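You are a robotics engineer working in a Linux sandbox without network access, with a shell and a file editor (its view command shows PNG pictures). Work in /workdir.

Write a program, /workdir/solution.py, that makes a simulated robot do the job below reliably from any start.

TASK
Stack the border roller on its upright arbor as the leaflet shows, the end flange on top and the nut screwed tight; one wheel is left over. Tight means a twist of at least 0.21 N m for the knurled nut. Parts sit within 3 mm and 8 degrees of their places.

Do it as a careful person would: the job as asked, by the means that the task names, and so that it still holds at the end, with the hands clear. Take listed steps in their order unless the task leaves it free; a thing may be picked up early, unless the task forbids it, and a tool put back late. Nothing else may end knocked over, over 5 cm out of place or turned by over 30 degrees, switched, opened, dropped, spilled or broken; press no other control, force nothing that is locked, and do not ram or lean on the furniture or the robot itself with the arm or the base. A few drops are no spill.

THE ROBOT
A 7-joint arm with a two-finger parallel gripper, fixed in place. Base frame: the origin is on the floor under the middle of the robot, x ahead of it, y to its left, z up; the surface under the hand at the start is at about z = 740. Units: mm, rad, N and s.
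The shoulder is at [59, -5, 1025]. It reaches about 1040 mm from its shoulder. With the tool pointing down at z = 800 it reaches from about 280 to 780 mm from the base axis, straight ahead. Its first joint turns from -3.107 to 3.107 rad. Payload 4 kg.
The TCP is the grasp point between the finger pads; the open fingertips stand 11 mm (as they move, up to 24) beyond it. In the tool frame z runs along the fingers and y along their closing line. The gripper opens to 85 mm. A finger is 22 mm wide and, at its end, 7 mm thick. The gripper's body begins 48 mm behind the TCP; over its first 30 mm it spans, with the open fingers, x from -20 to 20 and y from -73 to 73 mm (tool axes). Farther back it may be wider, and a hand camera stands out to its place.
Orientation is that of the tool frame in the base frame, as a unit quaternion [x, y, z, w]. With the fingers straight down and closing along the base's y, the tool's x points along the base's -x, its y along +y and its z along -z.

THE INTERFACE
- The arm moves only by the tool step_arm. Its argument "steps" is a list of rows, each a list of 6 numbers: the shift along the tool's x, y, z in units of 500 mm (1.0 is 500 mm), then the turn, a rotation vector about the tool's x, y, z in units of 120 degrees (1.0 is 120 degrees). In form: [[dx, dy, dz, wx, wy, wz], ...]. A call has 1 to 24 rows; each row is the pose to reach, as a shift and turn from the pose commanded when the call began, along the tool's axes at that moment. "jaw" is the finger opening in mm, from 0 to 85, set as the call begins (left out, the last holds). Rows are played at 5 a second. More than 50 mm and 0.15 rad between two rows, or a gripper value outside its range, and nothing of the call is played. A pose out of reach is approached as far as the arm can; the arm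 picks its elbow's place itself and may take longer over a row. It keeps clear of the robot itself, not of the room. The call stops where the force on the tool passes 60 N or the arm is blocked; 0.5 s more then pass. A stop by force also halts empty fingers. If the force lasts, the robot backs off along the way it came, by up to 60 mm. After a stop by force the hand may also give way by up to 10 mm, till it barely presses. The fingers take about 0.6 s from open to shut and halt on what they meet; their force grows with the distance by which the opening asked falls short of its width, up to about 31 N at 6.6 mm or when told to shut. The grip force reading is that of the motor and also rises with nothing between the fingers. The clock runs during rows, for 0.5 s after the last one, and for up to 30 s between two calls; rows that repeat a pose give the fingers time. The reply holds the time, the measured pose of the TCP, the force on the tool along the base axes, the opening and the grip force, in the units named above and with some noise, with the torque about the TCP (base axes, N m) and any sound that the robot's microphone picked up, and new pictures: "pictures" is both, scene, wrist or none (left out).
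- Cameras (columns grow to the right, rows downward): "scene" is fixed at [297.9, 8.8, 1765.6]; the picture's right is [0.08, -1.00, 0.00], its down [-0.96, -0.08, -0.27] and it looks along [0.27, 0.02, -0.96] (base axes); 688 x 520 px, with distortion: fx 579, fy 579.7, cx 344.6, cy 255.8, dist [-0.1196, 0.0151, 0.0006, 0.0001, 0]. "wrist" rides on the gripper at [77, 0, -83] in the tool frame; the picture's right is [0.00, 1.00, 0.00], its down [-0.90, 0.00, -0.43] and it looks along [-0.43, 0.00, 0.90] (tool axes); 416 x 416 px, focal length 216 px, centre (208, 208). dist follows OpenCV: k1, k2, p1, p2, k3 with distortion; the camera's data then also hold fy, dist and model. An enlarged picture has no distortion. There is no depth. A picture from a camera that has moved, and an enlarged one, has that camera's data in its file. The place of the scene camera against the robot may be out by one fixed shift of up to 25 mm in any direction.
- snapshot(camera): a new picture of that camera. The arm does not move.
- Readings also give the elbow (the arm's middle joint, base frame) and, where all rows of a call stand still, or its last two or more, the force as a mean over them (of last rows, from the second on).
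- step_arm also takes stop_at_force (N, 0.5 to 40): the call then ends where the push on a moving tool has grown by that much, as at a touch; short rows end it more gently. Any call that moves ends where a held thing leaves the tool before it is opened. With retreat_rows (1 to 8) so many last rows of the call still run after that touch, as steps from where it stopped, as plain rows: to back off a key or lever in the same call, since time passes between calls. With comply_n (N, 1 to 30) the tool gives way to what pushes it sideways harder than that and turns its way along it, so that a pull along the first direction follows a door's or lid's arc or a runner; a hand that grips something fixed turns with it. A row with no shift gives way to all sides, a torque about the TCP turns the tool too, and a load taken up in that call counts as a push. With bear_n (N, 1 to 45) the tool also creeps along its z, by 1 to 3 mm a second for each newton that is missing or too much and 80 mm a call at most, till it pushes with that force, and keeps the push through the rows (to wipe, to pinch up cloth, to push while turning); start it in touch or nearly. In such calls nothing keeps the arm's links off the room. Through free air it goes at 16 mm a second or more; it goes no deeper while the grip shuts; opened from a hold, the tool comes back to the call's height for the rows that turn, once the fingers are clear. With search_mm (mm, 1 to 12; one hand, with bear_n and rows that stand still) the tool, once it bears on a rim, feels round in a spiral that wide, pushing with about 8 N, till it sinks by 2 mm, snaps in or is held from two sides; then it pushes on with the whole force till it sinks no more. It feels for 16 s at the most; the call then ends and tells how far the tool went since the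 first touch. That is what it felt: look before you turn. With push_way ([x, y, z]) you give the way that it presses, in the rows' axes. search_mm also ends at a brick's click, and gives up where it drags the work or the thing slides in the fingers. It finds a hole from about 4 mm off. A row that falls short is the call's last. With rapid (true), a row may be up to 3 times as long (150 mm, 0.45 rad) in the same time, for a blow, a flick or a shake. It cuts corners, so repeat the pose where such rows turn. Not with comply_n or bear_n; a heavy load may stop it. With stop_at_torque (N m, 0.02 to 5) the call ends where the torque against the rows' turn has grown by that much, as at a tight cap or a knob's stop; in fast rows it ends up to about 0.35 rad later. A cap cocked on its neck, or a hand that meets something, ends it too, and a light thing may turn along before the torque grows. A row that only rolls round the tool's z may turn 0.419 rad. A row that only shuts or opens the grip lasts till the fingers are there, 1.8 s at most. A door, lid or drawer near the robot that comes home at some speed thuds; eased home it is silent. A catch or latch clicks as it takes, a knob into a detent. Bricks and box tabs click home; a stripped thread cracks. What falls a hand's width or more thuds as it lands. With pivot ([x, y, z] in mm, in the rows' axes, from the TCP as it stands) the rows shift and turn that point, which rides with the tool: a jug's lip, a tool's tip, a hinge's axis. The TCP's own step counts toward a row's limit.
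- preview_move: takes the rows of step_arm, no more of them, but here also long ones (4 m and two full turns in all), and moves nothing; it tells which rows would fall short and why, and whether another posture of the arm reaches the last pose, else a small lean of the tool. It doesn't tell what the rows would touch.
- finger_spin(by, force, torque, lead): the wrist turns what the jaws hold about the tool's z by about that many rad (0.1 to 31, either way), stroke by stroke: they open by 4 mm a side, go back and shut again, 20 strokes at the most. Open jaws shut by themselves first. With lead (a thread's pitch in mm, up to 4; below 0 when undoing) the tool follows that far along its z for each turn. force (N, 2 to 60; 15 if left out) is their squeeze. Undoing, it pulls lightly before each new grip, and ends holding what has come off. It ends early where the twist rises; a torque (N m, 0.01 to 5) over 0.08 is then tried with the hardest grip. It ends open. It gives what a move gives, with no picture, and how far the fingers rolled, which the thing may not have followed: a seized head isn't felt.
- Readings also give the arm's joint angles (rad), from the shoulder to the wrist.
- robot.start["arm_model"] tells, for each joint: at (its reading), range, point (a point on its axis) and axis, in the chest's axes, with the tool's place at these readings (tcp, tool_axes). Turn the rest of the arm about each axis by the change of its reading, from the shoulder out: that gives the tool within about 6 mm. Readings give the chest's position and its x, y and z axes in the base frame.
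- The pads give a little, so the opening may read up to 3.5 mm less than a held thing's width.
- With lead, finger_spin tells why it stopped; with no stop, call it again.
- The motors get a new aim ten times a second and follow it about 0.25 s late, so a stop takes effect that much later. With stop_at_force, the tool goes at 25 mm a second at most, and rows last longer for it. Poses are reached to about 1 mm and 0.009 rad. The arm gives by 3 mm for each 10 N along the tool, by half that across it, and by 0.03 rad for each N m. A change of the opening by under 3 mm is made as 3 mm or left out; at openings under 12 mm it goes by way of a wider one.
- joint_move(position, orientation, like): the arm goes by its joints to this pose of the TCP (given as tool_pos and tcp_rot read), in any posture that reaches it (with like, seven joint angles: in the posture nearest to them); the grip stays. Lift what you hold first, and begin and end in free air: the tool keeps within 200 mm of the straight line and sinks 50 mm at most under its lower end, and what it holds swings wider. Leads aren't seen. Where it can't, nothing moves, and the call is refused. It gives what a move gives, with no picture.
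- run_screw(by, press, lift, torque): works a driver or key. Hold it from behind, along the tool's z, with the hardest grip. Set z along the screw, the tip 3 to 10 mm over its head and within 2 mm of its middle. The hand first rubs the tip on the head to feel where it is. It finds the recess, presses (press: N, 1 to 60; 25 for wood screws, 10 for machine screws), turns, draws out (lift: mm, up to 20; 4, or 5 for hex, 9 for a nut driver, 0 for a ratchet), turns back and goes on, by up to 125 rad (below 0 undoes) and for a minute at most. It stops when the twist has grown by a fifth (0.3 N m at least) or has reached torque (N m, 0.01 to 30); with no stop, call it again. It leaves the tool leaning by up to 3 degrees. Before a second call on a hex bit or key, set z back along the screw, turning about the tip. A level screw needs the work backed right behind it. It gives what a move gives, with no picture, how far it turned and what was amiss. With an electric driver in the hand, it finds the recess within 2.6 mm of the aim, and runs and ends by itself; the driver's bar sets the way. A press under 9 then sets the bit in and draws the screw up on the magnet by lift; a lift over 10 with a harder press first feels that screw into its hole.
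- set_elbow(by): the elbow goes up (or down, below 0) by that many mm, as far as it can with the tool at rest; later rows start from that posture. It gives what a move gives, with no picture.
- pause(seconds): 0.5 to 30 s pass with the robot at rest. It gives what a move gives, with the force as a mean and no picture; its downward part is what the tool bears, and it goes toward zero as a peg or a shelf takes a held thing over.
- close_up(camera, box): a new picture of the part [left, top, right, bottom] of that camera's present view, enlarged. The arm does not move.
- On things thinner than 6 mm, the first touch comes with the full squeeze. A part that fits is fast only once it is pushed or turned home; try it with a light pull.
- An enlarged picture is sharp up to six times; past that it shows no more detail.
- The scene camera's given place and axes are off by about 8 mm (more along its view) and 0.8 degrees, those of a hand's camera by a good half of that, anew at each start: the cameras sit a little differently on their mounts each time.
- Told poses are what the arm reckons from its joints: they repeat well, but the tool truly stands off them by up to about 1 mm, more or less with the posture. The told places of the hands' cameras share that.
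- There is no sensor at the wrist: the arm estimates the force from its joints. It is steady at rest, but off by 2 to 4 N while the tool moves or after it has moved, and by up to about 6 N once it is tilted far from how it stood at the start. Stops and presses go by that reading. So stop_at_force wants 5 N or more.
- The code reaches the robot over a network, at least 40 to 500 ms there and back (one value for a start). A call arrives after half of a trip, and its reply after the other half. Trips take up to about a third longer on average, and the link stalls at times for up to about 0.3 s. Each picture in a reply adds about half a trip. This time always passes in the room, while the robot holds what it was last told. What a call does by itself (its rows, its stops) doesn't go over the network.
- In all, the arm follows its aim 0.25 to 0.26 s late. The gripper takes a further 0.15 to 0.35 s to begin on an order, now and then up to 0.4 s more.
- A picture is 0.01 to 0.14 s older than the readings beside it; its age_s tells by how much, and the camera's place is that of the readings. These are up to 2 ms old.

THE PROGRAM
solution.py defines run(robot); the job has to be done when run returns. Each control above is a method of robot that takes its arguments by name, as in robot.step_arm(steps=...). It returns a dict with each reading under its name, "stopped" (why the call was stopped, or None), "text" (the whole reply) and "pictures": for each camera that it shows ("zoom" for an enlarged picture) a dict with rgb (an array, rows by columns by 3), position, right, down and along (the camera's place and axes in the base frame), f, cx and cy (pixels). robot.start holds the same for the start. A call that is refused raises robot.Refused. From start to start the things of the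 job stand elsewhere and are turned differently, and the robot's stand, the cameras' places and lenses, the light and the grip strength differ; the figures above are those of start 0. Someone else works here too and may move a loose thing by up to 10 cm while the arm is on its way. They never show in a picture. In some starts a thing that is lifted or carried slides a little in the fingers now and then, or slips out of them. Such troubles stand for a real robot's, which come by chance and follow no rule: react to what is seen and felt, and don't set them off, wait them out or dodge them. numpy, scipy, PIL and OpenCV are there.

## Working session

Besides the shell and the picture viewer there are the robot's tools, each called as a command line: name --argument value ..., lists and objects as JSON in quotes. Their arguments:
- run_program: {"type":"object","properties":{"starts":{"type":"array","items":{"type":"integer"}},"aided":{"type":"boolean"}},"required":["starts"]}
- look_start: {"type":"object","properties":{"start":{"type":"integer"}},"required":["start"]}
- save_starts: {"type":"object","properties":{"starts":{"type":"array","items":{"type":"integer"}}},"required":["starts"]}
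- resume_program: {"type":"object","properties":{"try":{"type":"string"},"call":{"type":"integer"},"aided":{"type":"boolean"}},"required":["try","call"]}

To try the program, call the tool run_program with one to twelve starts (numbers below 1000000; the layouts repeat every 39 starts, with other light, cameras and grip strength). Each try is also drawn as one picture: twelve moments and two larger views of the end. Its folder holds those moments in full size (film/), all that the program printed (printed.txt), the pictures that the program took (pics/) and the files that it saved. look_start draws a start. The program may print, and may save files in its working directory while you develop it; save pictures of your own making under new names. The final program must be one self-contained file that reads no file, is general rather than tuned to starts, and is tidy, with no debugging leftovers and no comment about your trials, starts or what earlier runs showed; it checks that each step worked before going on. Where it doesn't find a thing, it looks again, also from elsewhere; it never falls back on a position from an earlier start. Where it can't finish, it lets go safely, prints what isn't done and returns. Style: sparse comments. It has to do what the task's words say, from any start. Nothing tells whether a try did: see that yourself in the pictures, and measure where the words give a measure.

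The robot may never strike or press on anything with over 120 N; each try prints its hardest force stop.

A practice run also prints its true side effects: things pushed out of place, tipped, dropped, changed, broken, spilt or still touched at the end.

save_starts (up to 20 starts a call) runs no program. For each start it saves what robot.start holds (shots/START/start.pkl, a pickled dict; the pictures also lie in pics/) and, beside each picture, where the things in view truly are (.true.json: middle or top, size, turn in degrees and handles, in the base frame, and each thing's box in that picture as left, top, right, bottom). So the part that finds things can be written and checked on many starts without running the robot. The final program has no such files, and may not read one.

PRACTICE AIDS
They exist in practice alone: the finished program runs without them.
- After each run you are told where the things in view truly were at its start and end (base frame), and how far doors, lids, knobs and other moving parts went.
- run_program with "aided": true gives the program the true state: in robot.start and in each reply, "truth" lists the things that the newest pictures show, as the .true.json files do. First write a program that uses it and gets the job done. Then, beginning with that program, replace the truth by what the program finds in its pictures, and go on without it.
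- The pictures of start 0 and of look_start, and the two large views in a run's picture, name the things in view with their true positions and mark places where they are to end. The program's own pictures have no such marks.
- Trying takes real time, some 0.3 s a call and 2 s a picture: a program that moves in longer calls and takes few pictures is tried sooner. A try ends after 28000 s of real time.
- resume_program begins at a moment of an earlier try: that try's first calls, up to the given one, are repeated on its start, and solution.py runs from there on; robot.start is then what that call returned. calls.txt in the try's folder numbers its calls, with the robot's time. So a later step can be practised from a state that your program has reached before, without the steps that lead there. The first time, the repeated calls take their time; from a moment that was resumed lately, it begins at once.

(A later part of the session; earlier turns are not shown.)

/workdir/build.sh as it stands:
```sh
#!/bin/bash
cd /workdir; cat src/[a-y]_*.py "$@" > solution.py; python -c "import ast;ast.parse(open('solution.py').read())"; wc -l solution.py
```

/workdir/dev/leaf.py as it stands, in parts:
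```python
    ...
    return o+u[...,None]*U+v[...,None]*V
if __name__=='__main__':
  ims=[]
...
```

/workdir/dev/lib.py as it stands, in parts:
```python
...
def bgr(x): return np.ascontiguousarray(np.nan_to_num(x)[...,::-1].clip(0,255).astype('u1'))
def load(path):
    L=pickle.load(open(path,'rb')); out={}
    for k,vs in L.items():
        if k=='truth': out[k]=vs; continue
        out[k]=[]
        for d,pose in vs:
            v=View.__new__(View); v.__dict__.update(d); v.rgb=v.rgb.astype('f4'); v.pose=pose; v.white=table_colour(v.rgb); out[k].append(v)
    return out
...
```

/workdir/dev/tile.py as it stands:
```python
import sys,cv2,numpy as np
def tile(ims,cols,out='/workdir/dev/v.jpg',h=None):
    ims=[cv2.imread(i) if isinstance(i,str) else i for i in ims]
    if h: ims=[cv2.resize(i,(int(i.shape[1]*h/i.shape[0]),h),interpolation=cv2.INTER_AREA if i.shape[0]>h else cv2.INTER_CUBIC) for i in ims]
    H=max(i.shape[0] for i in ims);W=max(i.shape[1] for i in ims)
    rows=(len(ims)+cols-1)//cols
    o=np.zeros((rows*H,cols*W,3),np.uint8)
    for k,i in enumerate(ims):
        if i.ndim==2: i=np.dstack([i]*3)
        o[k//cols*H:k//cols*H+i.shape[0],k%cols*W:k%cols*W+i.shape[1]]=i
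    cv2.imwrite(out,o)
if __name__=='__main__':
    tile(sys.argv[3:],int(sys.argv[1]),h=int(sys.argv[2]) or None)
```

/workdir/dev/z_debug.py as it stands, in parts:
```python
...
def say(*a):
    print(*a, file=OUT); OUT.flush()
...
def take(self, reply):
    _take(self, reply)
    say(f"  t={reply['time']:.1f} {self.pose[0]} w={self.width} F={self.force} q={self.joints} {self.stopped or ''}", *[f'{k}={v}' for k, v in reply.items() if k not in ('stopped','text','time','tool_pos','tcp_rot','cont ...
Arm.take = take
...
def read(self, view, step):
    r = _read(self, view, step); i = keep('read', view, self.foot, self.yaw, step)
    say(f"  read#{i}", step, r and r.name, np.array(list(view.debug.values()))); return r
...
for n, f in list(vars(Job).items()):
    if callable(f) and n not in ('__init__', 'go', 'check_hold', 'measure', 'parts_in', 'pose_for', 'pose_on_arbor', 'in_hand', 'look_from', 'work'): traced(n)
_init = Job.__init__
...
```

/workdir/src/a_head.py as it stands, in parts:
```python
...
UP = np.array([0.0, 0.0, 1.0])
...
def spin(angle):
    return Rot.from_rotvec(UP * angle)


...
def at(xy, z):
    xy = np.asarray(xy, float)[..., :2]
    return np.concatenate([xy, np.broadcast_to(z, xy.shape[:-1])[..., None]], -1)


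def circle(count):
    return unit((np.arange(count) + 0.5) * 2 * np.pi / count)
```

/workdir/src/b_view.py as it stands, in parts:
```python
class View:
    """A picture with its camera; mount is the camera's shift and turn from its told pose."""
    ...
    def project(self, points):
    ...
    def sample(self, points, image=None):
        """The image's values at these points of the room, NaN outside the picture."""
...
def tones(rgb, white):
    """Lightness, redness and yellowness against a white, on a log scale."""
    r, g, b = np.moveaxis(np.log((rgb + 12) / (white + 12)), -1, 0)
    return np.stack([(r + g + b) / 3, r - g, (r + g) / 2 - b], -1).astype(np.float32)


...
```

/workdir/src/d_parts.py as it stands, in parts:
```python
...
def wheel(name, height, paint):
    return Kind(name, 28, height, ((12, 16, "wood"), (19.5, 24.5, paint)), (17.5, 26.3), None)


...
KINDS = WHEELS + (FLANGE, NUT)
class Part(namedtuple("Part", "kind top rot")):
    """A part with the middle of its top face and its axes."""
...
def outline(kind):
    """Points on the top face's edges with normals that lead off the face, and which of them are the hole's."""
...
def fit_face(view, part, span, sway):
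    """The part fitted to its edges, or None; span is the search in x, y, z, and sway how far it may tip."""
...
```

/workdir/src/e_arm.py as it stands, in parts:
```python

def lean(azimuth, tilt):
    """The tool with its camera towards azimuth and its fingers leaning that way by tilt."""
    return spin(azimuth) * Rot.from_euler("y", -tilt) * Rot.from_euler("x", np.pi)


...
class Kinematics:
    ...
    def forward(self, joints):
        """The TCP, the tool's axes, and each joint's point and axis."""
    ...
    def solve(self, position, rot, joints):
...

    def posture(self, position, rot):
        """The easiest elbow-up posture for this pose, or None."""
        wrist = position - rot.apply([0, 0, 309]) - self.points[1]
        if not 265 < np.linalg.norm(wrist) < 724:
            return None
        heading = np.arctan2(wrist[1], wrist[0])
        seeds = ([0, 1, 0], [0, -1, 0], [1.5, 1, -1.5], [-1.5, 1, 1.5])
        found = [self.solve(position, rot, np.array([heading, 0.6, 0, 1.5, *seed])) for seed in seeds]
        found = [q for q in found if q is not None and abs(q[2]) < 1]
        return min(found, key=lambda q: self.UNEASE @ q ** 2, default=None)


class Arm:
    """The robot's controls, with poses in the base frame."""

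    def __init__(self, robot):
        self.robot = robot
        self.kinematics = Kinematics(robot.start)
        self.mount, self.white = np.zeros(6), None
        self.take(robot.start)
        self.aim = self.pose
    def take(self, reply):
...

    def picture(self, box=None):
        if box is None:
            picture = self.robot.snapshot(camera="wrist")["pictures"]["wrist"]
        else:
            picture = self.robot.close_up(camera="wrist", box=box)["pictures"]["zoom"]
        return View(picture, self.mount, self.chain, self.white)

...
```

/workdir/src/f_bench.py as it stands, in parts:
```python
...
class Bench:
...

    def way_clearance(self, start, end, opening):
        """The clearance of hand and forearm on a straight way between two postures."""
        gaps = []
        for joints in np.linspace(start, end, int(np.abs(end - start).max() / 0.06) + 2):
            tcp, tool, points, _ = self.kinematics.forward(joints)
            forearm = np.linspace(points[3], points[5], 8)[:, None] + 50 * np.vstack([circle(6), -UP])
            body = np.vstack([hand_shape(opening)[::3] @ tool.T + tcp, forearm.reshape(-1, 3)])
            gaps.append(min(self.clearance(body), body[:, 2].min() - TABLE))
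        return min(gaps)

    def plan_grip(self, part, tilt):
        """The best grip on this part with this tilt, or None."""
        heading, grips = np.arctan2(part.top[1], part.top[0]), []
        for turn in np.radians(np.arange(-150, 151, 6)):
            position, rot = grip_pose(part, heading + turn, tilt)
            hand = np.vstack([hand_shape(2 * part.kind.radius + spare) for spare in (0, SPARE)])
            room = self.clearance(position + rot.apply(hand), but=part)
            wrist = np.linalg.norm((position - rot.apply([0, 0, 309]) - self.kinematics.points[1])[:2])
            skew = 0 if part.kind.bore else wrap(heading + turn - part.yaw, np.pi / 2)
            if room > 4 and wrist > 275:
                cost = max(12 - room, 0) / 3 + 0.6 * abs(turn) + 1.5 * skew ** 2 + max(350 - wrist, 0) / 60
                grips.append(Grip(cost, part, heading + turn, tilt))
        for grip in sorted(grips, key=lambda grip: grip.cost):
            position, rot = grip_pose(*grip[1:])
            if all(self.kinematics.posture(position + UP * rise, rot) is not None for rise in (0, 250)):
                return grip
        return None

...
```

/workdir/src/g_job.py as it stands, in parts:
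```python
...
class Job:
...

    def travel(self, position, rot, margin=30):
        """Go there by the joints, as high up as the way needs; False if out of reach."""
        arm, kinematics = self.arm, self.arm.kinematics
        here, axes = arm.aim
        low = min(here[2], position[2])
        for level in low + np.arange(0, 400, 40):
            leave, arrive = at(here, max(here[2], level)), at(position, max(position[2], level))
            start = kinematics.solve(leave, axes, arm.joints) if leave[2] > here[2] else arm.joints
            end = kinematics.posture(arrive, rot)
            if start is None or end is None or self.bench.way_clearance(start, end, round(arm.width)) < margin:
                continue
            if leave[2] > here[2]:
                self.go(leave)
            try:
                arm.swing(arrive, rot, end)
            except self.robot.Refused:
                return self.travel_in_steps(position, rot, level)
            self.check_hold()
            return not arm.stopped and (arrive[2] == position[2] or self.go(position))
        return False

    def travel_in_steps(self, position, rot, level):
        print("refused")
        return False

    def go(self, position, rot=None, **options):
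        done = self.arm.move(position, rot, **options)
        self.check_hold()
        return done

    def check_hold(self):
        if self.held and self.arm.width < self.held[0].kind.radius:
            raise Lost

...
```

```bash
cd /workdir && cut -c1-230 runs/010_start0/trace.txt | head -120
```

```text
  t=0.0 [ 325.  -189.5 1201.7] w=85.3 F=[0. 0. 0.] q=[-0.24  0.04  0.41  1.33 -0.01  1.78 -2.5 ] 
> find_arbor
> travel  
  t=8.7 [ 509.3   12.7 1100. ] w=85.3 F=[-0.1 -1.5 -0.6] q=[-0.02  0.14 -0.05  1.57  0.01  1.17 -0.01] 
  sight#0 [0, 1, 2, 3] 4
> read_leaflet
> travel  
  t=14.2 [ 593.6   -3.5 1091.3] w=85.3 F=[ 0.  -2.7 -2.4] q=[-0.05  0.05 -0.04  2.17  0.06 -0.09 -0.05] 
  leaflet#1 0.7701909 (array([823.56,  62.18, 740.  ]), np.float64(-2.5294042693349756))
  read#2 1 stripe wheel [0.54 0.19 0.28 0.   0.   0.  ]
  read#3 2 zigzag wheel [0.29 0.4  0.   0.3  0.   0.  ]
  read#4 3 spacer wheel [0.49 0.51 0.   0.   0.   0.  ]
  read#5 4 diamond wheel [0.31 0.4  0.   0.   0.3  0.  ]
  read#6 5 spacer wheel [0.46 0.54 0.   0.   0.   0.  ]
  read#7 6 zigzag wheel [0.19 0.51 0.   0.31 0.   0.  ]
  read#8 7 stripe wheel [0.42 0.29 0.29 0.   0.   0.  ]
> gauge_arbor
> travel  
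  t=20.5 [604.3  -4.  984.7] w=85.3 F=[ 2.2 -1.  -2. ] q=[ 0.04  0.6   0.09  1.22 -0.05  1.32 -1.53] 
  sight#9 [0, 1, 2, 3] 4
> travel  
  t=30.6 [600.6  -0.6 985.2] w=85.3 F=[-0.4 -0.2 -1.7] q=[-0.06  0.6  -0.11  1.23  0.07  1.31  1.52] 
  sight#10 [0, 1, 2, 3] 4
> travel  
  t=36.2 [600.6  -1.5 984.4] w=85.3 F=[ 1.2 -0.2 -0.6] q=[-0.    0.6   0.01  1.23 -0.01  1.32  0.01] 
  sight#11 [0, 1, 2, 3] 4
  sight#12 [4] 1
> travel  
  t=37.4 [ 600.6   -1.6 1024.6] w=85.3 F=[ 1.   0.3 -0.8] q=[-0.    0.57  0.01  1.13 -0.01  1.43  0.01]  joints allow a turn about the tool's z of=[3.491, -3.491]
  t=43.7 [ 600.2   -1.9 1024.7] w=85.3 F=[-0.5 -4.2 -1.8] q=[ 0.51  0.39  0.12  1.83  1.08  0.89 -1.91] 
  t=44.5 [600.4  -1.8 985.6] w=85.3 F=[ 0.6 -2.8 -1.5] q=[ 0.52  0.45  0.14  1.89  1.16  0.83 -2.04]  joints allow a turn about the tool's z of=[1.047, -5.236]
  sight#13 [0, 1, 2, 3] 4
  sight#14 [4] 1
> travel  
  t=46.3 [ 599.6   -1.9 1065.1] w=85.3 F=[ 0.4 -2.9 -3.7] q=[ 0.49  0.33  0.1   1.77  1.01  0.95 -1.77]  joints allow a turn about the tool's z of=[1.396, -4.887]
  t=57.3 [ 598.9   -1.9 1065. ] w=85.3 F=[-0.7 -1.3 -0.4] q=[-0.52  0.34 -0.12  1.77 -1.01  0.95  1.78] 
  t=58.3 [598.8  -2.8 985.8] w=85.3 F=[ 0.6 -0.2  0.9] q=[-0.55  0.46 -0.16  1.89 -1.15  0.82  2.05]  joints allow a turn about the tool's z of=[5.236, -1.047]
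  sight#15 [0, 1, 2, 3] 4
  sight#16 [4] 1
> travel  
  t=59.8 [ 598.4   -2.4 1026. ] w=85.3 F=[-1.2 -0.4 -2.4] q=[-0.53  0.39 -0.14  1.83 -1.07  0.88  1.9 ]  joints allow a turn about the tool's z of=[5.061, -1.222]
  t=66.1 [ 599.    -1.7 1025.8] w=85.3 F=[ 0.6 -4.3 -3.6] q=[-0.02  0.17 -0.02  2.15  0.02 -0.05 -0.02] 
  t=66.9 [599.5  -2.4 986.4] w=85.3 F=[ 0.7 -2.4 -0.1] q=[-0.02  0.26 -0.01  2.21  0.02 -0.2  -0.02]  joints allow a turn about the tool's z of=[4.538, -4.538]
  sight#17 [0, 1, 2, 3] 4
  sight#18 [4] 1
  arbor [599.92  -2.07 740.42] -0.1216910995176862 [-1.64  4.08 -0.24  0.   -0.   -0.  ] [ 0.   -0.03  0.11 -0.04 -0.03  0.1   0.01] 0.11137129636261486
> survey 
  t=68.2 [599.3  -2.4 986.2] w=85.3 F=[ 0.9 -1.8  0.1] q=[-0.02  0.26 -0.01  2.21  0.02 -0.2  -0.02]  mean force=[0.96, -1.78, 0.14] joints allow a turn about the tool's z of=[4.538, -4.538]
> travel  
  t=73.0 [ 388.7 -238.4 1100.4] w=85.3 F=[ 2.1 -0.4 -1.7] q=[-0.57  0.04  0.15  1.67 -0.13  1.19  0.5 ] 
  find#19 [('end', 1.0, 713, -19), ('knu', 0.98, 721, -105), ('spa', 0.96, 645, -281), ('dia', 0.92, 465, 109), ('zig', 0.82, 423, -71), ('str', 0.79, 517, -65)]
  find#20 [('spa', 0.96, 646, -281)]
  find#21 []
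> travel  
  t=78.5 [ 389.2  235.4 1100.1] w=85.3 F=[ 1.3 -2.7 -1.7] q=[ 0.62  0.05 -0.09  1.66  0.13  1.2  -0.49] 
  find#22 [('spa', 0.94, 563, 300)]
  find#23 [('end', 1.0, 714, -20), ('dia', 0.96, 466, 110), ('spa', 0.94, 562, 300), ('dot', 0.86, 562, 224), ('zig', 0.83, 646, 216), ('zig', 0.83, 424, -70), ('str', 0.79, 518, -66), ('str', 0.77, 630, 118)]
  find#24 []
> travel  
  t=82.6 [ 436.9   -2.2 1100.2] w=85.3 F=[ 0.7  0.8 -1.2] q=[ 0.24 -0.04  0.24  1.76  0.01  1.16 -0.  ] 
  find#25 [('end', 0.99, 714, -21), ('spa', 0.93, 562, 297), ('dia', 0.92, 464, 109), ('zig', 0.9, 646, 215), ('dot', 0.82, 560, 225), ('str', 0.76, 630, 119)]
  find#26 [('knu', 1.0, 722, -105), ('end', 0.99, 714, -21), ('spa', 0.89, 646, -281), ('zig', 0.83, 424, -71), ('str', 0.73, 518, -67)]
  find#27 [('zig', 0.88, 422, -72)]
  parts ['end fl [713.41 -19.37 750.  ] yaw 0.0 tilt 0.0', 'knurle [ 721.85 -104.87  755.  ] yaw 0.0 tilt 0.0', 'diamon [465.66 109.96 770.  ] yaw -40.0 tilt 0.0', 'spacer [ 645.41 -281.37  752.  ] yaw -10.0 tilt 0.0', 'spacer [56
> stack stripe wheel
> fetch stripe wheel 0.8726646259971648
> grasp grip cost 1.03 az -73 tilt 50 stripe [629.66 117.96 753.  ] yaw 35.0 tilt 0.0
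  t=85.4 [ 437.    -1.7 1100.2] w=72.5 F=[ 0.3 -0.1 -1. ] q=[ 0.24 -0.04  0.24  1.76  0.02  1.16 -0.02]  mean force=[0.47, 0.14, -1.12] joints allow a turn about the tool's z of=[2.967, -2.967]
> travel  
  t=92.3 [628.  125.  892.6] w=71.9 F=[ 2.2 -1.6 -3. ] q=[ 0.7   0.97  0.2   1.17  0.68  1.36 -2.12] 
> glance 
  find#28 [('end', 0.97, 713, -20), ('str', 0.79, 629, 118), ('knu', 0.72, 721, -104), ('spa', 0.71, 647, -282), ('str', 0.69, 517, -66)]
  t=94.0 [627.4 124.7 802.7] w=72.5 F=[ 2.9 -1.9 -3.6] q=[ 0.71  1.11  0.21  1.19  0.67  1.24 -2.22]  joints allow a turn about the tool's z of=[1.745, -5.585]
  fit#29 FAIL stripe [629.12 117.9  752.18] yaw 36.8 tilt 1.1 moved [-0.37 -0.39 -0.82] [1.   0.07 1.  ]
  t=95.4 [627.2 124.3 893.6] w=71.9 F=[ 2.7 -2.2 -4. ] q=[ 0.7   0.97  0.2   1.18  0.68  1.35 -2.12]  joints allow a turn about the tool's z of=[1.92, -5.411]
> glance 
  find#30 [('end', 0.98, 713, -21), ('str', 0.75, 629, 119), ('spa', 0.71, 647, -281), ('knu', 0.7, 721, -103), ('str', 0.65, 517, -67)]
< grasp False
> grasp grip cost 1.03 az -73 tilt 50 stripe [629.46 118.56 753.  ] yaw 35.0 tilt 0.0
  t=96.8 [627.  124.9 893.3] w=72.5 F=[ 2.7 -2.  -3.7] q=[ 0.7   0.97  0.2   1.18  0.68  1.36 -2.12]  mean force=[2.6, -1.99, -3.86] joints allow a turn about the tool's z of=[1.92, -5.411]
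> travel  
  t=97.6 [627.1 124.9 893.4] w=72.5 F=[ 2.7 -2.  -3.8] q=[ 0.7   0.97  0.2   1.18  0.68  1.36 -2.12] 
> glance 
  find#31 [('end', 0.97, 714, -20), ('str', 0.79, 630, 118), ('spa', 0.73, 648, -280), ('knu', 0.72, 722, -102), ('str', 0.64, 516, -66)]
  t=99.3 [628.3 124.8 803.6] w=72.5 F=[ 1.5 -2.8 -3.3] q=[ 0.71  1.11  0.21  1.19  0.67  1.24 -2.22]  joints allow a turn about the tool's z of=[1.745, -5.585]
  fit#32 FAIL stripe [629.08 117.73 751.97] yaw 36.8 tilt 1.4 moved [-0.76  0.13 -1.03] [1.  0.2 1. ]
  t=100.7 [627.5 124.5 893.9] w=71.9 F=[ 1.9 -2.6 -3.1] q=[ 0.7   0.97  0.2   1.18  0.68  1.35 -2.12]  joints allow a turn about the tool's z of=[1.92, -5.411]
> glance 
  find#33 [('end', 0.97, 713, -20), ('str', 0.77, 629, 118), ('knu', 0.71, 721, -104), ('spa', 0.71, 647, -282), ('str', 0.66, 517, -66)]
< grasp False
> grasp grip cost 1.03 az -73 tilt 50 stripe [629.44 118.15 753.  ] yaw 35.0 tilt 0.0
  t=102.1 [627.7 124.6 893.4] w=71.9 F=[ 2.1 -3.  -4.6] q=[ 0.7   0.97  0.19  1.18  0.68  1.36 -2.12]  mean force=[2.25, -3.08, -4.65] joints allow a turn about the tool's z of=[1.92, -5.411]
> travel  
  t=102.9 [627.7 124.6 893.5] w=71.9 F=[ 2.2 -3.  -4.6] q=[ 0.7   0.97  0.19  1.18  0.68  1.36 -2.12] 
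> glance 
  find#34 [('end', 0.97, 712, -21), ('str', 0.76, 630, 119), ('knu', 0.72, 722, -103), ('spa', 0.71, 648, -281), ('str', 0.69, 516, -67)]
  t=104.6 [628.5 125.7 803.5] w=72.5 F=[ 3.3 -2.7 -1.8] q=[ 0.71  1.11  0.21  1.19  0.67  1.24 -2.22]  joints allow a turn about the tool's z of=[1.745, -5.585]
  fit#35 FAIL stripe [629.14 118.04 751.88] yaw 36.9 tilt 1.4 moved [-1.32 -0.55 -1.12] [1.  0.2 1. ]
  t=105.9 [628.  125.7 893.6] w=71.9 F=[ 1.9 -3.1 -3.7] q=[ 0.7   0.97  0.2   1.17  0.68  1.36 -2.12]  joints allow a turn about the tool's z of=[1.92, -5.411]
> glance 
  find#36 [('end', 0.97, 713, -20), ('str', 0.73, 631, 118), ('spa', 0.72, 647, -282), ('knu', 0.69, 723, -104), ('str', 0.68, 517, -66)]
< grasp False
> grasp grip cost 1.03 az -73 tilt 50 stripe [630.72 118.16 753.  ] yaw 35.0 tilt 0.0
  t=107.3 [628.2 125.5 892.6] w=71.9 F=[ 1.9 -2.8 -3.2] q=[ 0.7   0.97  0.2   1.17  0.68  1.36 -2.12]  mean force=[1.83, -2.85, -3.24] joints allow a turn about the tool's z of=[1.92, -5.411]
> travel  
  t=108.2 [629.5 124.7 892.8] w=71.9 F=[ 1.9 -1.9 -3.1] q=[ 0.7   0.98  0.2   1.17  0.68  1.36 -2.12] 
> glance 
  find#37 [('end', 0.97, 713, -20), ('str', 0.77, 631, 118), ('spa', 0.72, 649, -280), ('knu', 0.7, 723, -102), ('str', 0.7, 517, -66)]
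  t=109.9 [629.1 124.9 803.3] w=71.9 F=[ 2.1 -3.8 -3.2] q=[ 0.71  1.12  0.21  1.19  0.68  1.24 -2.23]  joints allow a turn about the tool's z of=[1.745, -5.585]
  fit#38 FAIL stripe [628.99 117.91 751.71] yaw 36.9 tilt 1.4 moved [-1.66  0.12 -1.29] [1.   0.29 1.  ]
  t=111.3 [628.2 124.5 893.6] w=71.9 F=[ 1.8 -2.6 -2.8] q=[ 0.7   0.97  0.2   1.18  0.68  1.35 -2.12]  joints allow a turn about the tool's z of=[1.92, -5.411]
> glance 
  find#39 [('end', 0.97, 713, -21), ('str', 0.75, 631, 117), ('str', 0.71, 517, -67), ('spa', 0.7, 647, -283), ('knu', 0.69, 723, -103)]
< grasp False
> grasp grip cost 1.04 az -73 tilt 50 stripe [631.35 117.27 753.  ] yaw 35.0 tilt 0.0
  t=112.7 [628.4 124.6 893.1] w=71.9 F=[ 1.3 -3.6 -1.9] q=[ 0.71  0.98  0.2   1.18  0.68  1.36 -2.12]  mean force=[1.3, -3.61, -1.91] joints allow a turn about the tool's z of=[1.92, -5.411]
> travel  
  t=113.5 [629.5 123.5 893.4] w=71.9 F=[ 1.1 -2.7 -2.3] q=[ 0.7   0.98  0.2   1.17  0.68  1.36 -2.12] 
> glance 
  find#40 [('end', 0.96, 713, -21), ('str', 0.73, 631, 119), ('knu', 0.72, 723, -103), ('spa', 0.71, 649, -281), ('str', 0.66, 517, -67)]
```

```bash
cd /workdir/dev && cat > lg.py <<'E'
from lib import *
KN={k.name:k for k in KINDS}
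def log(run):
    L=pickle.load(open(f'/workdir/runs/{run}/log.pkl','rb')); return L
def view(e):
    v=View.__new__(View); v.__dict__.update(e[1]); v.rgb=cv2.imdecode(v.rgb,1).astype('f4'); return v
def part(e):
    n,t,r=e[2][0]; return Part(KN[n],t,r)
def draw(v,size=416):
    im=bgr(v.rgb); k=2; im=cv2.resize(im,None,fx=k,fy=k,interpolation=cv2.INTER_CUBIC)
    if hasattr(v,'debug'):
        _,_,_,edges,mis,agree,p=v.debug
        pts,_,_=outline(p.kind)
        for q in v.project(p.top+p.rot.apply(pts)): cv2.circle(im,tuple(((q+.5)*k).astype(int).tolist()),1,(255,255,255),-1)
        for q,a in zip(v.project(edges),agree): cv2.circle(im,tuple(((q+.5)*k).astype(int).tolist()),2,(0,255,0) if a else (255,0,255),-1)
    return im
def refit(e):
    v=view(e); r=fit_face(v,part(e),*e[2][1:]); return v,r
def show(run,idx,cols=4,h=500,out='/workdir/dev/v.jpg'):
    L=log(run); ims=[]
    for i in idx:
        e=L[i]
        v=refit(e)[0] if e[0]=='fit' else view(e)
        im=draw(v); cv2.putText(im,f'{i} {e[0]}',(5,30),0,1,(0,255,255),2); ims.append(im)
    tile(ims,cols,h=h,out=out)
if __name__=='__main__':
    show(sys.argv[1],[int(x) for x in sys.argv[2:]])
E
python - <<'E'
from lg import *
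L=log('010_start0')
v,r=refit(L[29]); p=v.debug[6]; m=v.debug[4]
print(np.median(m[:48]),np.median(m[48:96]),np.median(m[96:]))
p=p._replace(rot=spin(p.yaw),top=at(p.top,753))
for r in np.arange(15,29.5,.5): print(r,np.median(tones(v.sample(p.top+circle(64)*r),v.white),0))
show('010_start0',[29,2,3,5],h=450)
E
```

```text
0.8456309278538641 -0.978432593233058 0.0147345029738295
15.0 [-0.22  0.17  0.33]
15.5 [-0.23  0.17  0.33]
16.0 [-0.23  0.17  0.33]
16.5 [-0.23  0.17  0.33]
17.0 [-0.24  0.17  0.33]
17.5 [-0.23  0.17  0.31]
18.0 [-0.31  0.13  0.05]
18.5 [-0.83 -0.16 -0.63]
19.0 [-0.87 -0.32 -0.81]
19.5 [-0.88 -0.32 -0.82]
20.0 [-0.87 -0.32 -0.82]
20.5 [-0.87 -0.32 -0.82]
21.0 [-0.87 -0.32 -0.82]
21.5 [-0.88 -0.32 -0.82]
22.0 [-0.86 -0.32 -0.82]
22.5 [-0.87 -0.32 -0.82]
23.0 [-0.87 -0.32 -0.82]
23.5 [-0.87 -0.32 -0.82]
24.0 [-0.87 -0.32 -0.81]
24.5 [-0.87 -0.23 -0.74]
25.0 [-0.42  0.1  -0.07]
25.5 [-0.29  0.17  0.25]
26.0 [-0.59  0.1  -0.05]
26.5 [-0.96 -0.19 -0.69]
27.0 [-0.96 -0.26 -0.74]
27.5 [-0.81 -0.15 -0.5 ]
28.0 [-0.48 -0.02 -0.08]
28.5 [-0.44 -0.01 -0.01]
29.0 [-0.43 -0.   -0.01]
```

View /workdir/dev/v.jpg

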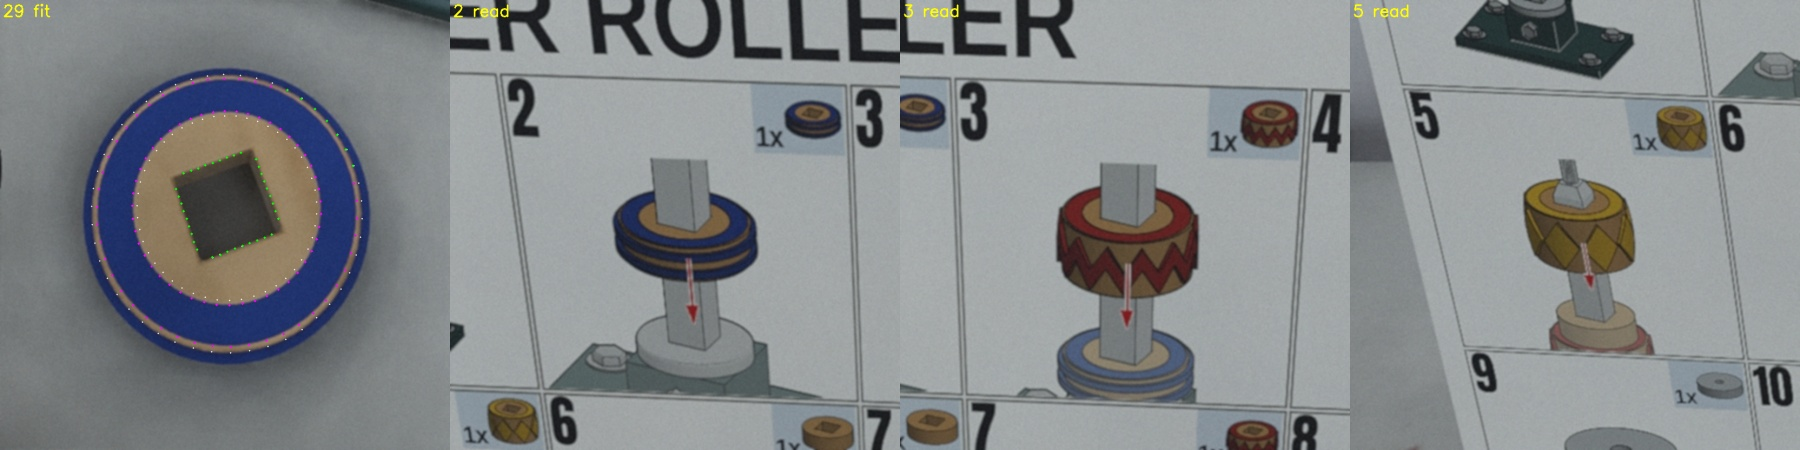

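```bash
cd /workdir && sed -i 's/(17.5, 26.3), None)/(18.2, 24.9), None)/; s/((12, 16, "wood"), (19.5, 24.5, paint))/((12.5, 17, "wood"), (19.5, 24, paint))/' src/d_parts.py && cat > dev/z_lenient.py <<'E'
_fit2 = fit_face
def fit_face(view, part, span, sway):
    return _fit2(view, part, span, sway) or view.debug[6]
E
./build.sh dev/z_debug.py dev/z_lenient.py
```

```text
1078 solution.py
```

run_program --starts '[0]'

```text
start 0: the program ran to its end; ended at 105 s after 64 calls; force stops 0; side effects: roller wheel6 is still touched; picture: runs/011_start0/film.png
truly, at the start (base frame, mm): stripe wheel middle [517.0, -65.0, 746.0], turned -41.0 degrees; zigzag wheel middle [646.0, 216.0, 751.0], turned 110.0 degrees; spacer wheel middle [648.0, -281.0, 746.0], turned 169.0 degrees; diamond wheel middle [465.0, 110.0, 755.0], turned 49.0 degrees; spacer wheel middle [562.0, 301.0, 746.0], turned 122.0 degrees; zigzag wheel middle [423.0, -70.0, 751.0], turned 6.0 degrees; stripe wheel middle [630.0, 119.0, 746.0], turned 127.0 degrees; end flange middle [713.0, -19.0, 745.0], turned 58.0 degrees; knurled nut middle [723.0, -104.0, 747.0], turned -41.0 degrees
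truly, at the end (base frame, mm): stripe wheel middle [517.0, -65.0, 746.0], turned -41.0 degrees; zigzag wheel middle [646.0, 216.0, 751.0], turned 110.0 degrees; spacer wheel middle [648.0, -281.0, 746.0], turned 169.0 degrees; diamond wheel middle [465.0, 110.0, 755.0], turned 49.0 degrees; spacer wheel middle [562.0, 301.0, 746.0], turned 122.0 degrees; zigzag wheel middle [423.0, -70.0, 751.0], turned 6.0 degrees; stripe wheel middle [629.0, 118.0, 887.0], turned 126.0 degrees; end flange middle [713.0, -19.0, 745.0], turned 58.0 degrees; knurled nut middle [723.0, -104.0, 747.0], turned -41.0 degrees; dot wheel middle [560.0, 225.0, 751.0], turned -85.0 degrees; leaflet middle [920.0, 61.0, 873.0], turned -94.0 degrees
refused
Not done: the arbor is out of reach
```

```bash
cd /workdir && sed -i "s/'chest position','chest axes','arm_model')/'chest position','chest axes','arm_model','mean force',\"joints allow a turn about the tool's z of\")/" dev/z_debug.py; sed -n '/> stack/,$p' runs/011_start0/trace.txt | cut -c1-150; tail -3 runs/011_start0/calls.txt | cut -c1-700
```

```text
> stack stripe wheel
> fetch stripe wheel 0.8726646259971648
> grasp grip cost 1.03 az -73 tilt 50 stripe [630.65 118.42 753.  ] yaw 35.0 tilt 0.0
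  t=89.2 [ 437.8   -1.8 1100.2] w=72.5 F=[ 0.7  0.7 -2.5] q=[ 0.23 -0.04  0.23  1.75  0.01  1.16 -0.  ]  mean force=[0.68, 0.7, -2.5] joints allow a t
> travel  
  t=96.2 [628.6 125.1 893.2] w=71.9 F=[ 1.6 -3.4 -2.5] q=[ 0.7   0.97  0.2   1.18  0.68  1.35 -2.12] 
> glance 
  find#30 [('end', 0.95, 712, -20), ('str', 0.84, 630, 118), ('spa', 0.71, 648, -280), ('knu', 0.71, 722, -102), ('str', 0.66, 518, -66)]
  t=97.9 [628.8 124.5 803.7] w=72.5 F=[ 1.6 -2.2 -2.7] q=[ 0.71  1.11  0.22  1.2   0.67  1.23 -2.23]  joints allow a turn about the tool's z of=[1.745
  fit#31 OK stripe [629.04 117.37 751.8 ] yaw 36.7 tilt 0.8 moved [-1.09 -0.59 -1.2 ] [1. 1. 1.]
  t=100.4 [626.9 124.5 761.7] w=72.5 F=[ 1.9 -2.9 -0.6] q=[ 0.71  1.18  0.2   1.19  0.68  1.19 -2.28]  joints allow a turn about the tool's z of=[1.74
  fit#32 OK stripe [629.5  117.09 751.85] yaw 36.9 tilt 0.7 moved [ 0.46 -0.28  0.05] [1. 1. 1.]
  t=102.4 [626.9 124.3 761.6] w=55.7 F=[ 1.6 -3.  -0.4] q=[ 0.71  1.18  0.2   1.19  0.68  1.19 -2.28]  mean force=[1.51, -2.88, -0.51] joints allow a 
  t=103.3 [626.8 124.2 822.3] w=55.7 F=[ 2.  -0.9 -3.9] q=[ 0.71  1.08  0.21  1.2   0.68  1.25 -2.21]  joints allow a turn about the tool's z of=[1.74
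> thread stripe wheel
  fit#33 OK stripe [628.47 117.15 812.96] yaw 36.7 tilt 0.6 moved [-0.93  0.16  0.41] [1. 1. 1.]
> travel  
  t=104.9 [626.7 123.7 901.7] w=55.7 F=[ 2.  -2.5 -2.6] q=[ 0.7   0.95  0.2   1.18  0.68  1.36 -2.12]  joints allow a turn about the tool's z of=[1.92
> travel_in_steps   901.916179454714
< travel_in_steps False
< travel False
61 103.3 s step_arm
62 103.5 s close_up
63 104.9 s step_arm
```

```bash
cd /workdir && cat >> dev/z_debug.py <<'E'
_swing = Arm.swing
def swing(self, position, rot, joints):
    try: _swing(self, position, rot, joints)
    except self.robot.Refused as e:
        path = np.array([self.kinematics.forward(q)[0] for q in np.linspace(self.joints, joints, 9)])
        say('  REFUSED', e, position, self.joints, joints, path[:, 2]); print('refused:', str(e)[:200]); raise
Arm.swing = swing
E
./build.sh dev/z_debug.py dev/z_lenient.py
```

```text
1085 solution.py
```

run_program --starts '[0]'

```text
start 0: the program ran to its end; ended at 100 s after 61 calls; force stops 0; side effects: roller wheel6 is still touched; picture: runs/012_start0/film.png
truly, at the start (base frame, mm): stripe wheel middle [517.0, -65.0, 746.0], turned -41.0 degrees; zigzag wheel middle [646.0, 216.0, 751.0], turned 110.0 degrees; spacer wheel middle [648.0, -281.0, 746.0], turned 169.0 degrees; diamond wheel middle [465.0, 110.0, 755.0], turned 49.0 degrees; spacer wheel middle [562.0, 301.0, 746.0], turned 122.0 degrees; zigzag wheel middle [423.0, -70.0, 751.0], turned 6.0 degrees; stripe wheel middle [630.0, 119.0, 746.0], turned 127.0 degrees; end flange middle [713.0, -19.0, 745.0], turned 58.0 degrees; knurled nut middle [723.0, -104.0, 747.0], turned -41.0 degrees
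truly, at the end (base frame, mm): stripe wheel middle [517.0, -65.0, 746.0], turned -41.0 degrees; zigzag wheel middle [646.0, 216.0, 751.0], turned 110.0 degrees; spacer wheel middle [648.0, -281.0, 746.0], turned 169.0 degrees; diamond wheel middle [465.0, 110.0, 755.0], turned 49.0 degrees; spacer wheel middle [562.0, 301.0, 746.0], turned 122.0 degrees; zigzag wheel middle [423.0, -70.0, 751.0], turned 6.0 degrees; stripe wheel middle [629.0, 118.0, 887.0], turned 127.0 degrees; end flange middle [713.0, -19.0, 745.0], turned 58.0 degrees; knurled nut middle [723.0, -104.0, 747.0], turned -41.0 degrees; dot wheel middle [560.0, 225.0, 751.0], turned -85.0 degrees; leaflet middle [920.0, 61.0, 873.0], turned -94.0 degrees
refused: it found no way there; nothing moved
refused
Not done: the arbor is out of reach
```

```bash
cd /workdir && grep REFUSED runs/012_start0/trace.txt
```

```text
  REFUSED it found no way there; nothing moved [593.26   1.82 995.99] [ 0.71  0.96  0.21  1.18  0.68  1.36 -2.12] [ 0.27  0.27  0.01  2.15 -1.46 -0.47  1.03] [903.09 851.92 835.03 850.03 886.55 930.3  967.77 990.25 995.99]
```

```bash
cd /workdir && python - <<'E'
p='/workdir/src/e_arm.py'; s=open(p).read()
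i=s.index("    def posture(self"); j=s.index("class Arm:")
s=s[:i]+'''    def postures(self, position, rot):
        """Elbow-up postures for this pose, the easiest first."""
        wrist = position - rot.apply([0, 0, WRIST_BACK]) - self.points[1]
        if not 265 < np.linalg.norm(wrist) < 724:
            return []
        heading = np.arctan2(wrist[1], wrist[0])
        seeds = ([0, 1, 0], [0, -1, 0], [1.5, 1, -1.5], [-1.5, 1, 1.5])
        found = [self.solve(position, rot, np.array([heading, 0.6, 0, 1.5, *seed])) for seed in seeds]
        return sorted((q for q in found if q is not None and abs(q[2]) < 1), key=lambda q: self.UNEASE @ q ** 2)

    def straight_way(self, joints, start, end):
        """Postures along the straight line between two poses, or None."""
        turn = (start[1].inv() * end[1]).as_rotvec()
        count = int(max(np.linalg.norm(end[0] - start[0]) / 35, np.linalg.norm(turn) / 0.12)) + 2
        way = []
        for share in np.linspace(0, 1, count):
            joints = self.solve(start[0] + share * (end[0] - start[0]), start[1] * Rot.from_rotvec(share * turn), joints)
            if joints is None:
                return None
            way.append(joints)
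        return way

    def joint_way(self, start, end):
        """Postures along the way that joint_move takes, or None if the tool would sag or stray too far."""
        way = np.linspace(start, end, int(np.abs(end - start).max() / 0.06) + 2)
        track = np.array([self.forward(joints)[0] for joints in way])
        stray = np.linalg.norm(track - np.linspace(track[0], track[-1], len(way)), axis=1).max()
        return way if track[:, 2].min() > min(track[0, 2], track[-1, 2]) - 42 and stray < 185 else None


'''+s[j:]
s=s.replace("def lean(","WRIST_BACK = 309.0\n\n\ndef lean(",1)
open(p,'w').write(s)

p='/workdir/src/f_bench.py'; s=open(p).read()
s=s.replace('''    def way_clearance(self, start, end, opening):
        """The clearance of hand and forearm on a straight way between two postures."""
        gaps = []
        for joints in np.linspace(start, end, int(np.abs(end - start).max() / 0.06) + 2):
''','''    def way_clearance(self, way, opening):
        """The least clearance of hand and forearm in these postures."""
        gaps = []
        for joints in way:
''').replace("[0, 0, 309]","[0, 0, WRIST_BACK]").replace("self.kinematics.posture(position + UP * rise, rot) is not None","self.kinematics.postures(position + UP * rise, rot)")
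open(p,'w').write(s)

p='/workdir/src/g_job.py'; s=open(p).read()
i=s.index("    def travel(self"); j=s.index("    def go(self")
s=s[:i]+'''    def travel(self, position, rot, margin=30):
        """Go there, as high up as the way needs: straight with a part in hand, else by the joints."""
        manners = (True, False) if self.held else (False, True)
        return any(self.travel_by(straight, position, rot, margin) for straight in manners)

    def travel_by(self, straight, position, rot, margin):
        arm, kinematics = self.arm, self.arm.kinematics
        here, axes = arm.aim
        for level in min(here[2], position[2]) + np.arange(0, 400, 40):
            leave, arrive = at(here, max(here[2], level)), at(position, max(position[2], level))
            start = kinematics.solve(leave, axes, arm.joints) if leave[2] > here[2] else arm.joints
            if start is None:
                continue
            if straight:
                ways = [kinematics.straight_way(start, (leave, axes), (arrive, rot))]
            else:
                ways = (kinematics.joint_way(start, end) for end in kinematics.postures(arrive, rot))
            for way in ways:
                if way is None or self.bench.way_clearance(way, round(arm.width)) < margin:
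                    continue
                if leave[2] > here[2] and not self.go(leave):
                    return False
                there = self.go(arrive, rot) if straight else arm.swing(arrive, rot, way[-1])
                self.check_hold()
                return there and (arrive[2] == position[2] or self.go(position))
        return False

'''+s[j:]
open(p,'w').write(s)

p='/workdir/src/e_arm.py'; s=open(p).read()
i=s.index("    def swing(self"); j=s.index("    def picture(self")
s=s[:i]+'''    def swing(self, position, rot, joints):
        """Go there by the joints; False if that is refused or stopped."""
        try:
            self.take(self.robot.joint_move(position=position.tolist(), orientation=rot.as_quat().tolist(),
                                            like=joints.tolist()))
        except self.robot.Refused:
            return False
        self.aim = self.pose if self.stopped else (position, rot)
        return not self.stopped

'''+s[j:]
open(p,'w').write(s)
p='/workdir/dev/z_debug.py'; s=open(p).read()
i=s.index("_swing = Arm.swing")
s=s[:i]+'''_swing = Arm.swing
def swing(self, position, rot, joints):
    r = _swing(self, position, rot, joints)
    if not r:
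        path = np.array([self.kinematics.forward(q)[0] for q in np.linspace(self.joints, joints, 9)])
        say('  REFUSED', position, self.joints, joints, path[:, 2])
    return r
Arm.swing = swing
'''
s=s.replace("'look_from', 'work')","'look_from', 'work', 'travel')")
open(p,'w').write(s)
E
cd dev; python -c "
from lib import *
print(start(0)['arm_model']['range'])"; cd ..; ./build.sh dev/z_debug.py dev/z_lenient.py
```

```text
[[-3.05433, 3.05433], [-2.19911, 2.19911], [-3.05433, 3.05433], [0.03491, 2.53073], [-3.05433, 3.05433], [-2.04204, 2.04204], [-3.05433, 3.05433]]
1114 solution.py
```

run_program --starts '[0]'

```text
start 0: the program ran to its end; ended at 417 s after 289 calls; force stops 0; side effects: roller nut is still touched; picture: runs/013_start0/film.png
truly, at the start (base frame, mm): stripe wheel middle [517.0, -65.0, 746.0], turned -41.0 degrees; zigzag wheel middle [646.0, 216.0, 751.0], turned 110.0 degrees; spacer wheel middle [648.0, -281.0, 746.0], turned 169.0 degrees; diamond wheel middle [465.0, 110.0, 755.0], turned 49.0 degrees; spacer wheel middle [562.0, 301.0, 746.0], turned 122.0 degrees; zigzag wheel middle [423.0, -70.0, 751.0], turned 6.0 degrees; stripe wheel middle [630.0, 119.0, 746.0], turned 127.0 degrees; end flange middle [713.0, -19.0, 745.0], turned 58.0 degrees; knurled nut middle [723.0, -104.0, 747.0], turned -41.0 degrees
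truly, at the end (base frame, mm): stripe wheel middle [600.0, 0.0, 897.0], turned -90.0 degrees; zigzag wheel middle [600.0, 0.0, 804.0], turned 90.0 degrees; diamond wheel middle [600.0, 0.0, 842.0], turned 91.0 degrees; zigzag wheel middle [600.0, 0.0, 879.0], turned 90.0 degrees; stripe wheel middle [600.0, 0.0, 786.0], turned 180.0 degrees; end flange middle [600.0, -1.0, 908.0], turned -28.0 degrees; knurled nut middle [602.0, 0.0, 936.0], turned -34.0 degrees; dot wheel middle [560.0, 225.0, 751.0], turned -85.0 degrees; leaflet middle [920.0, 61.0, 873.0], turned -94.0 degrees
```

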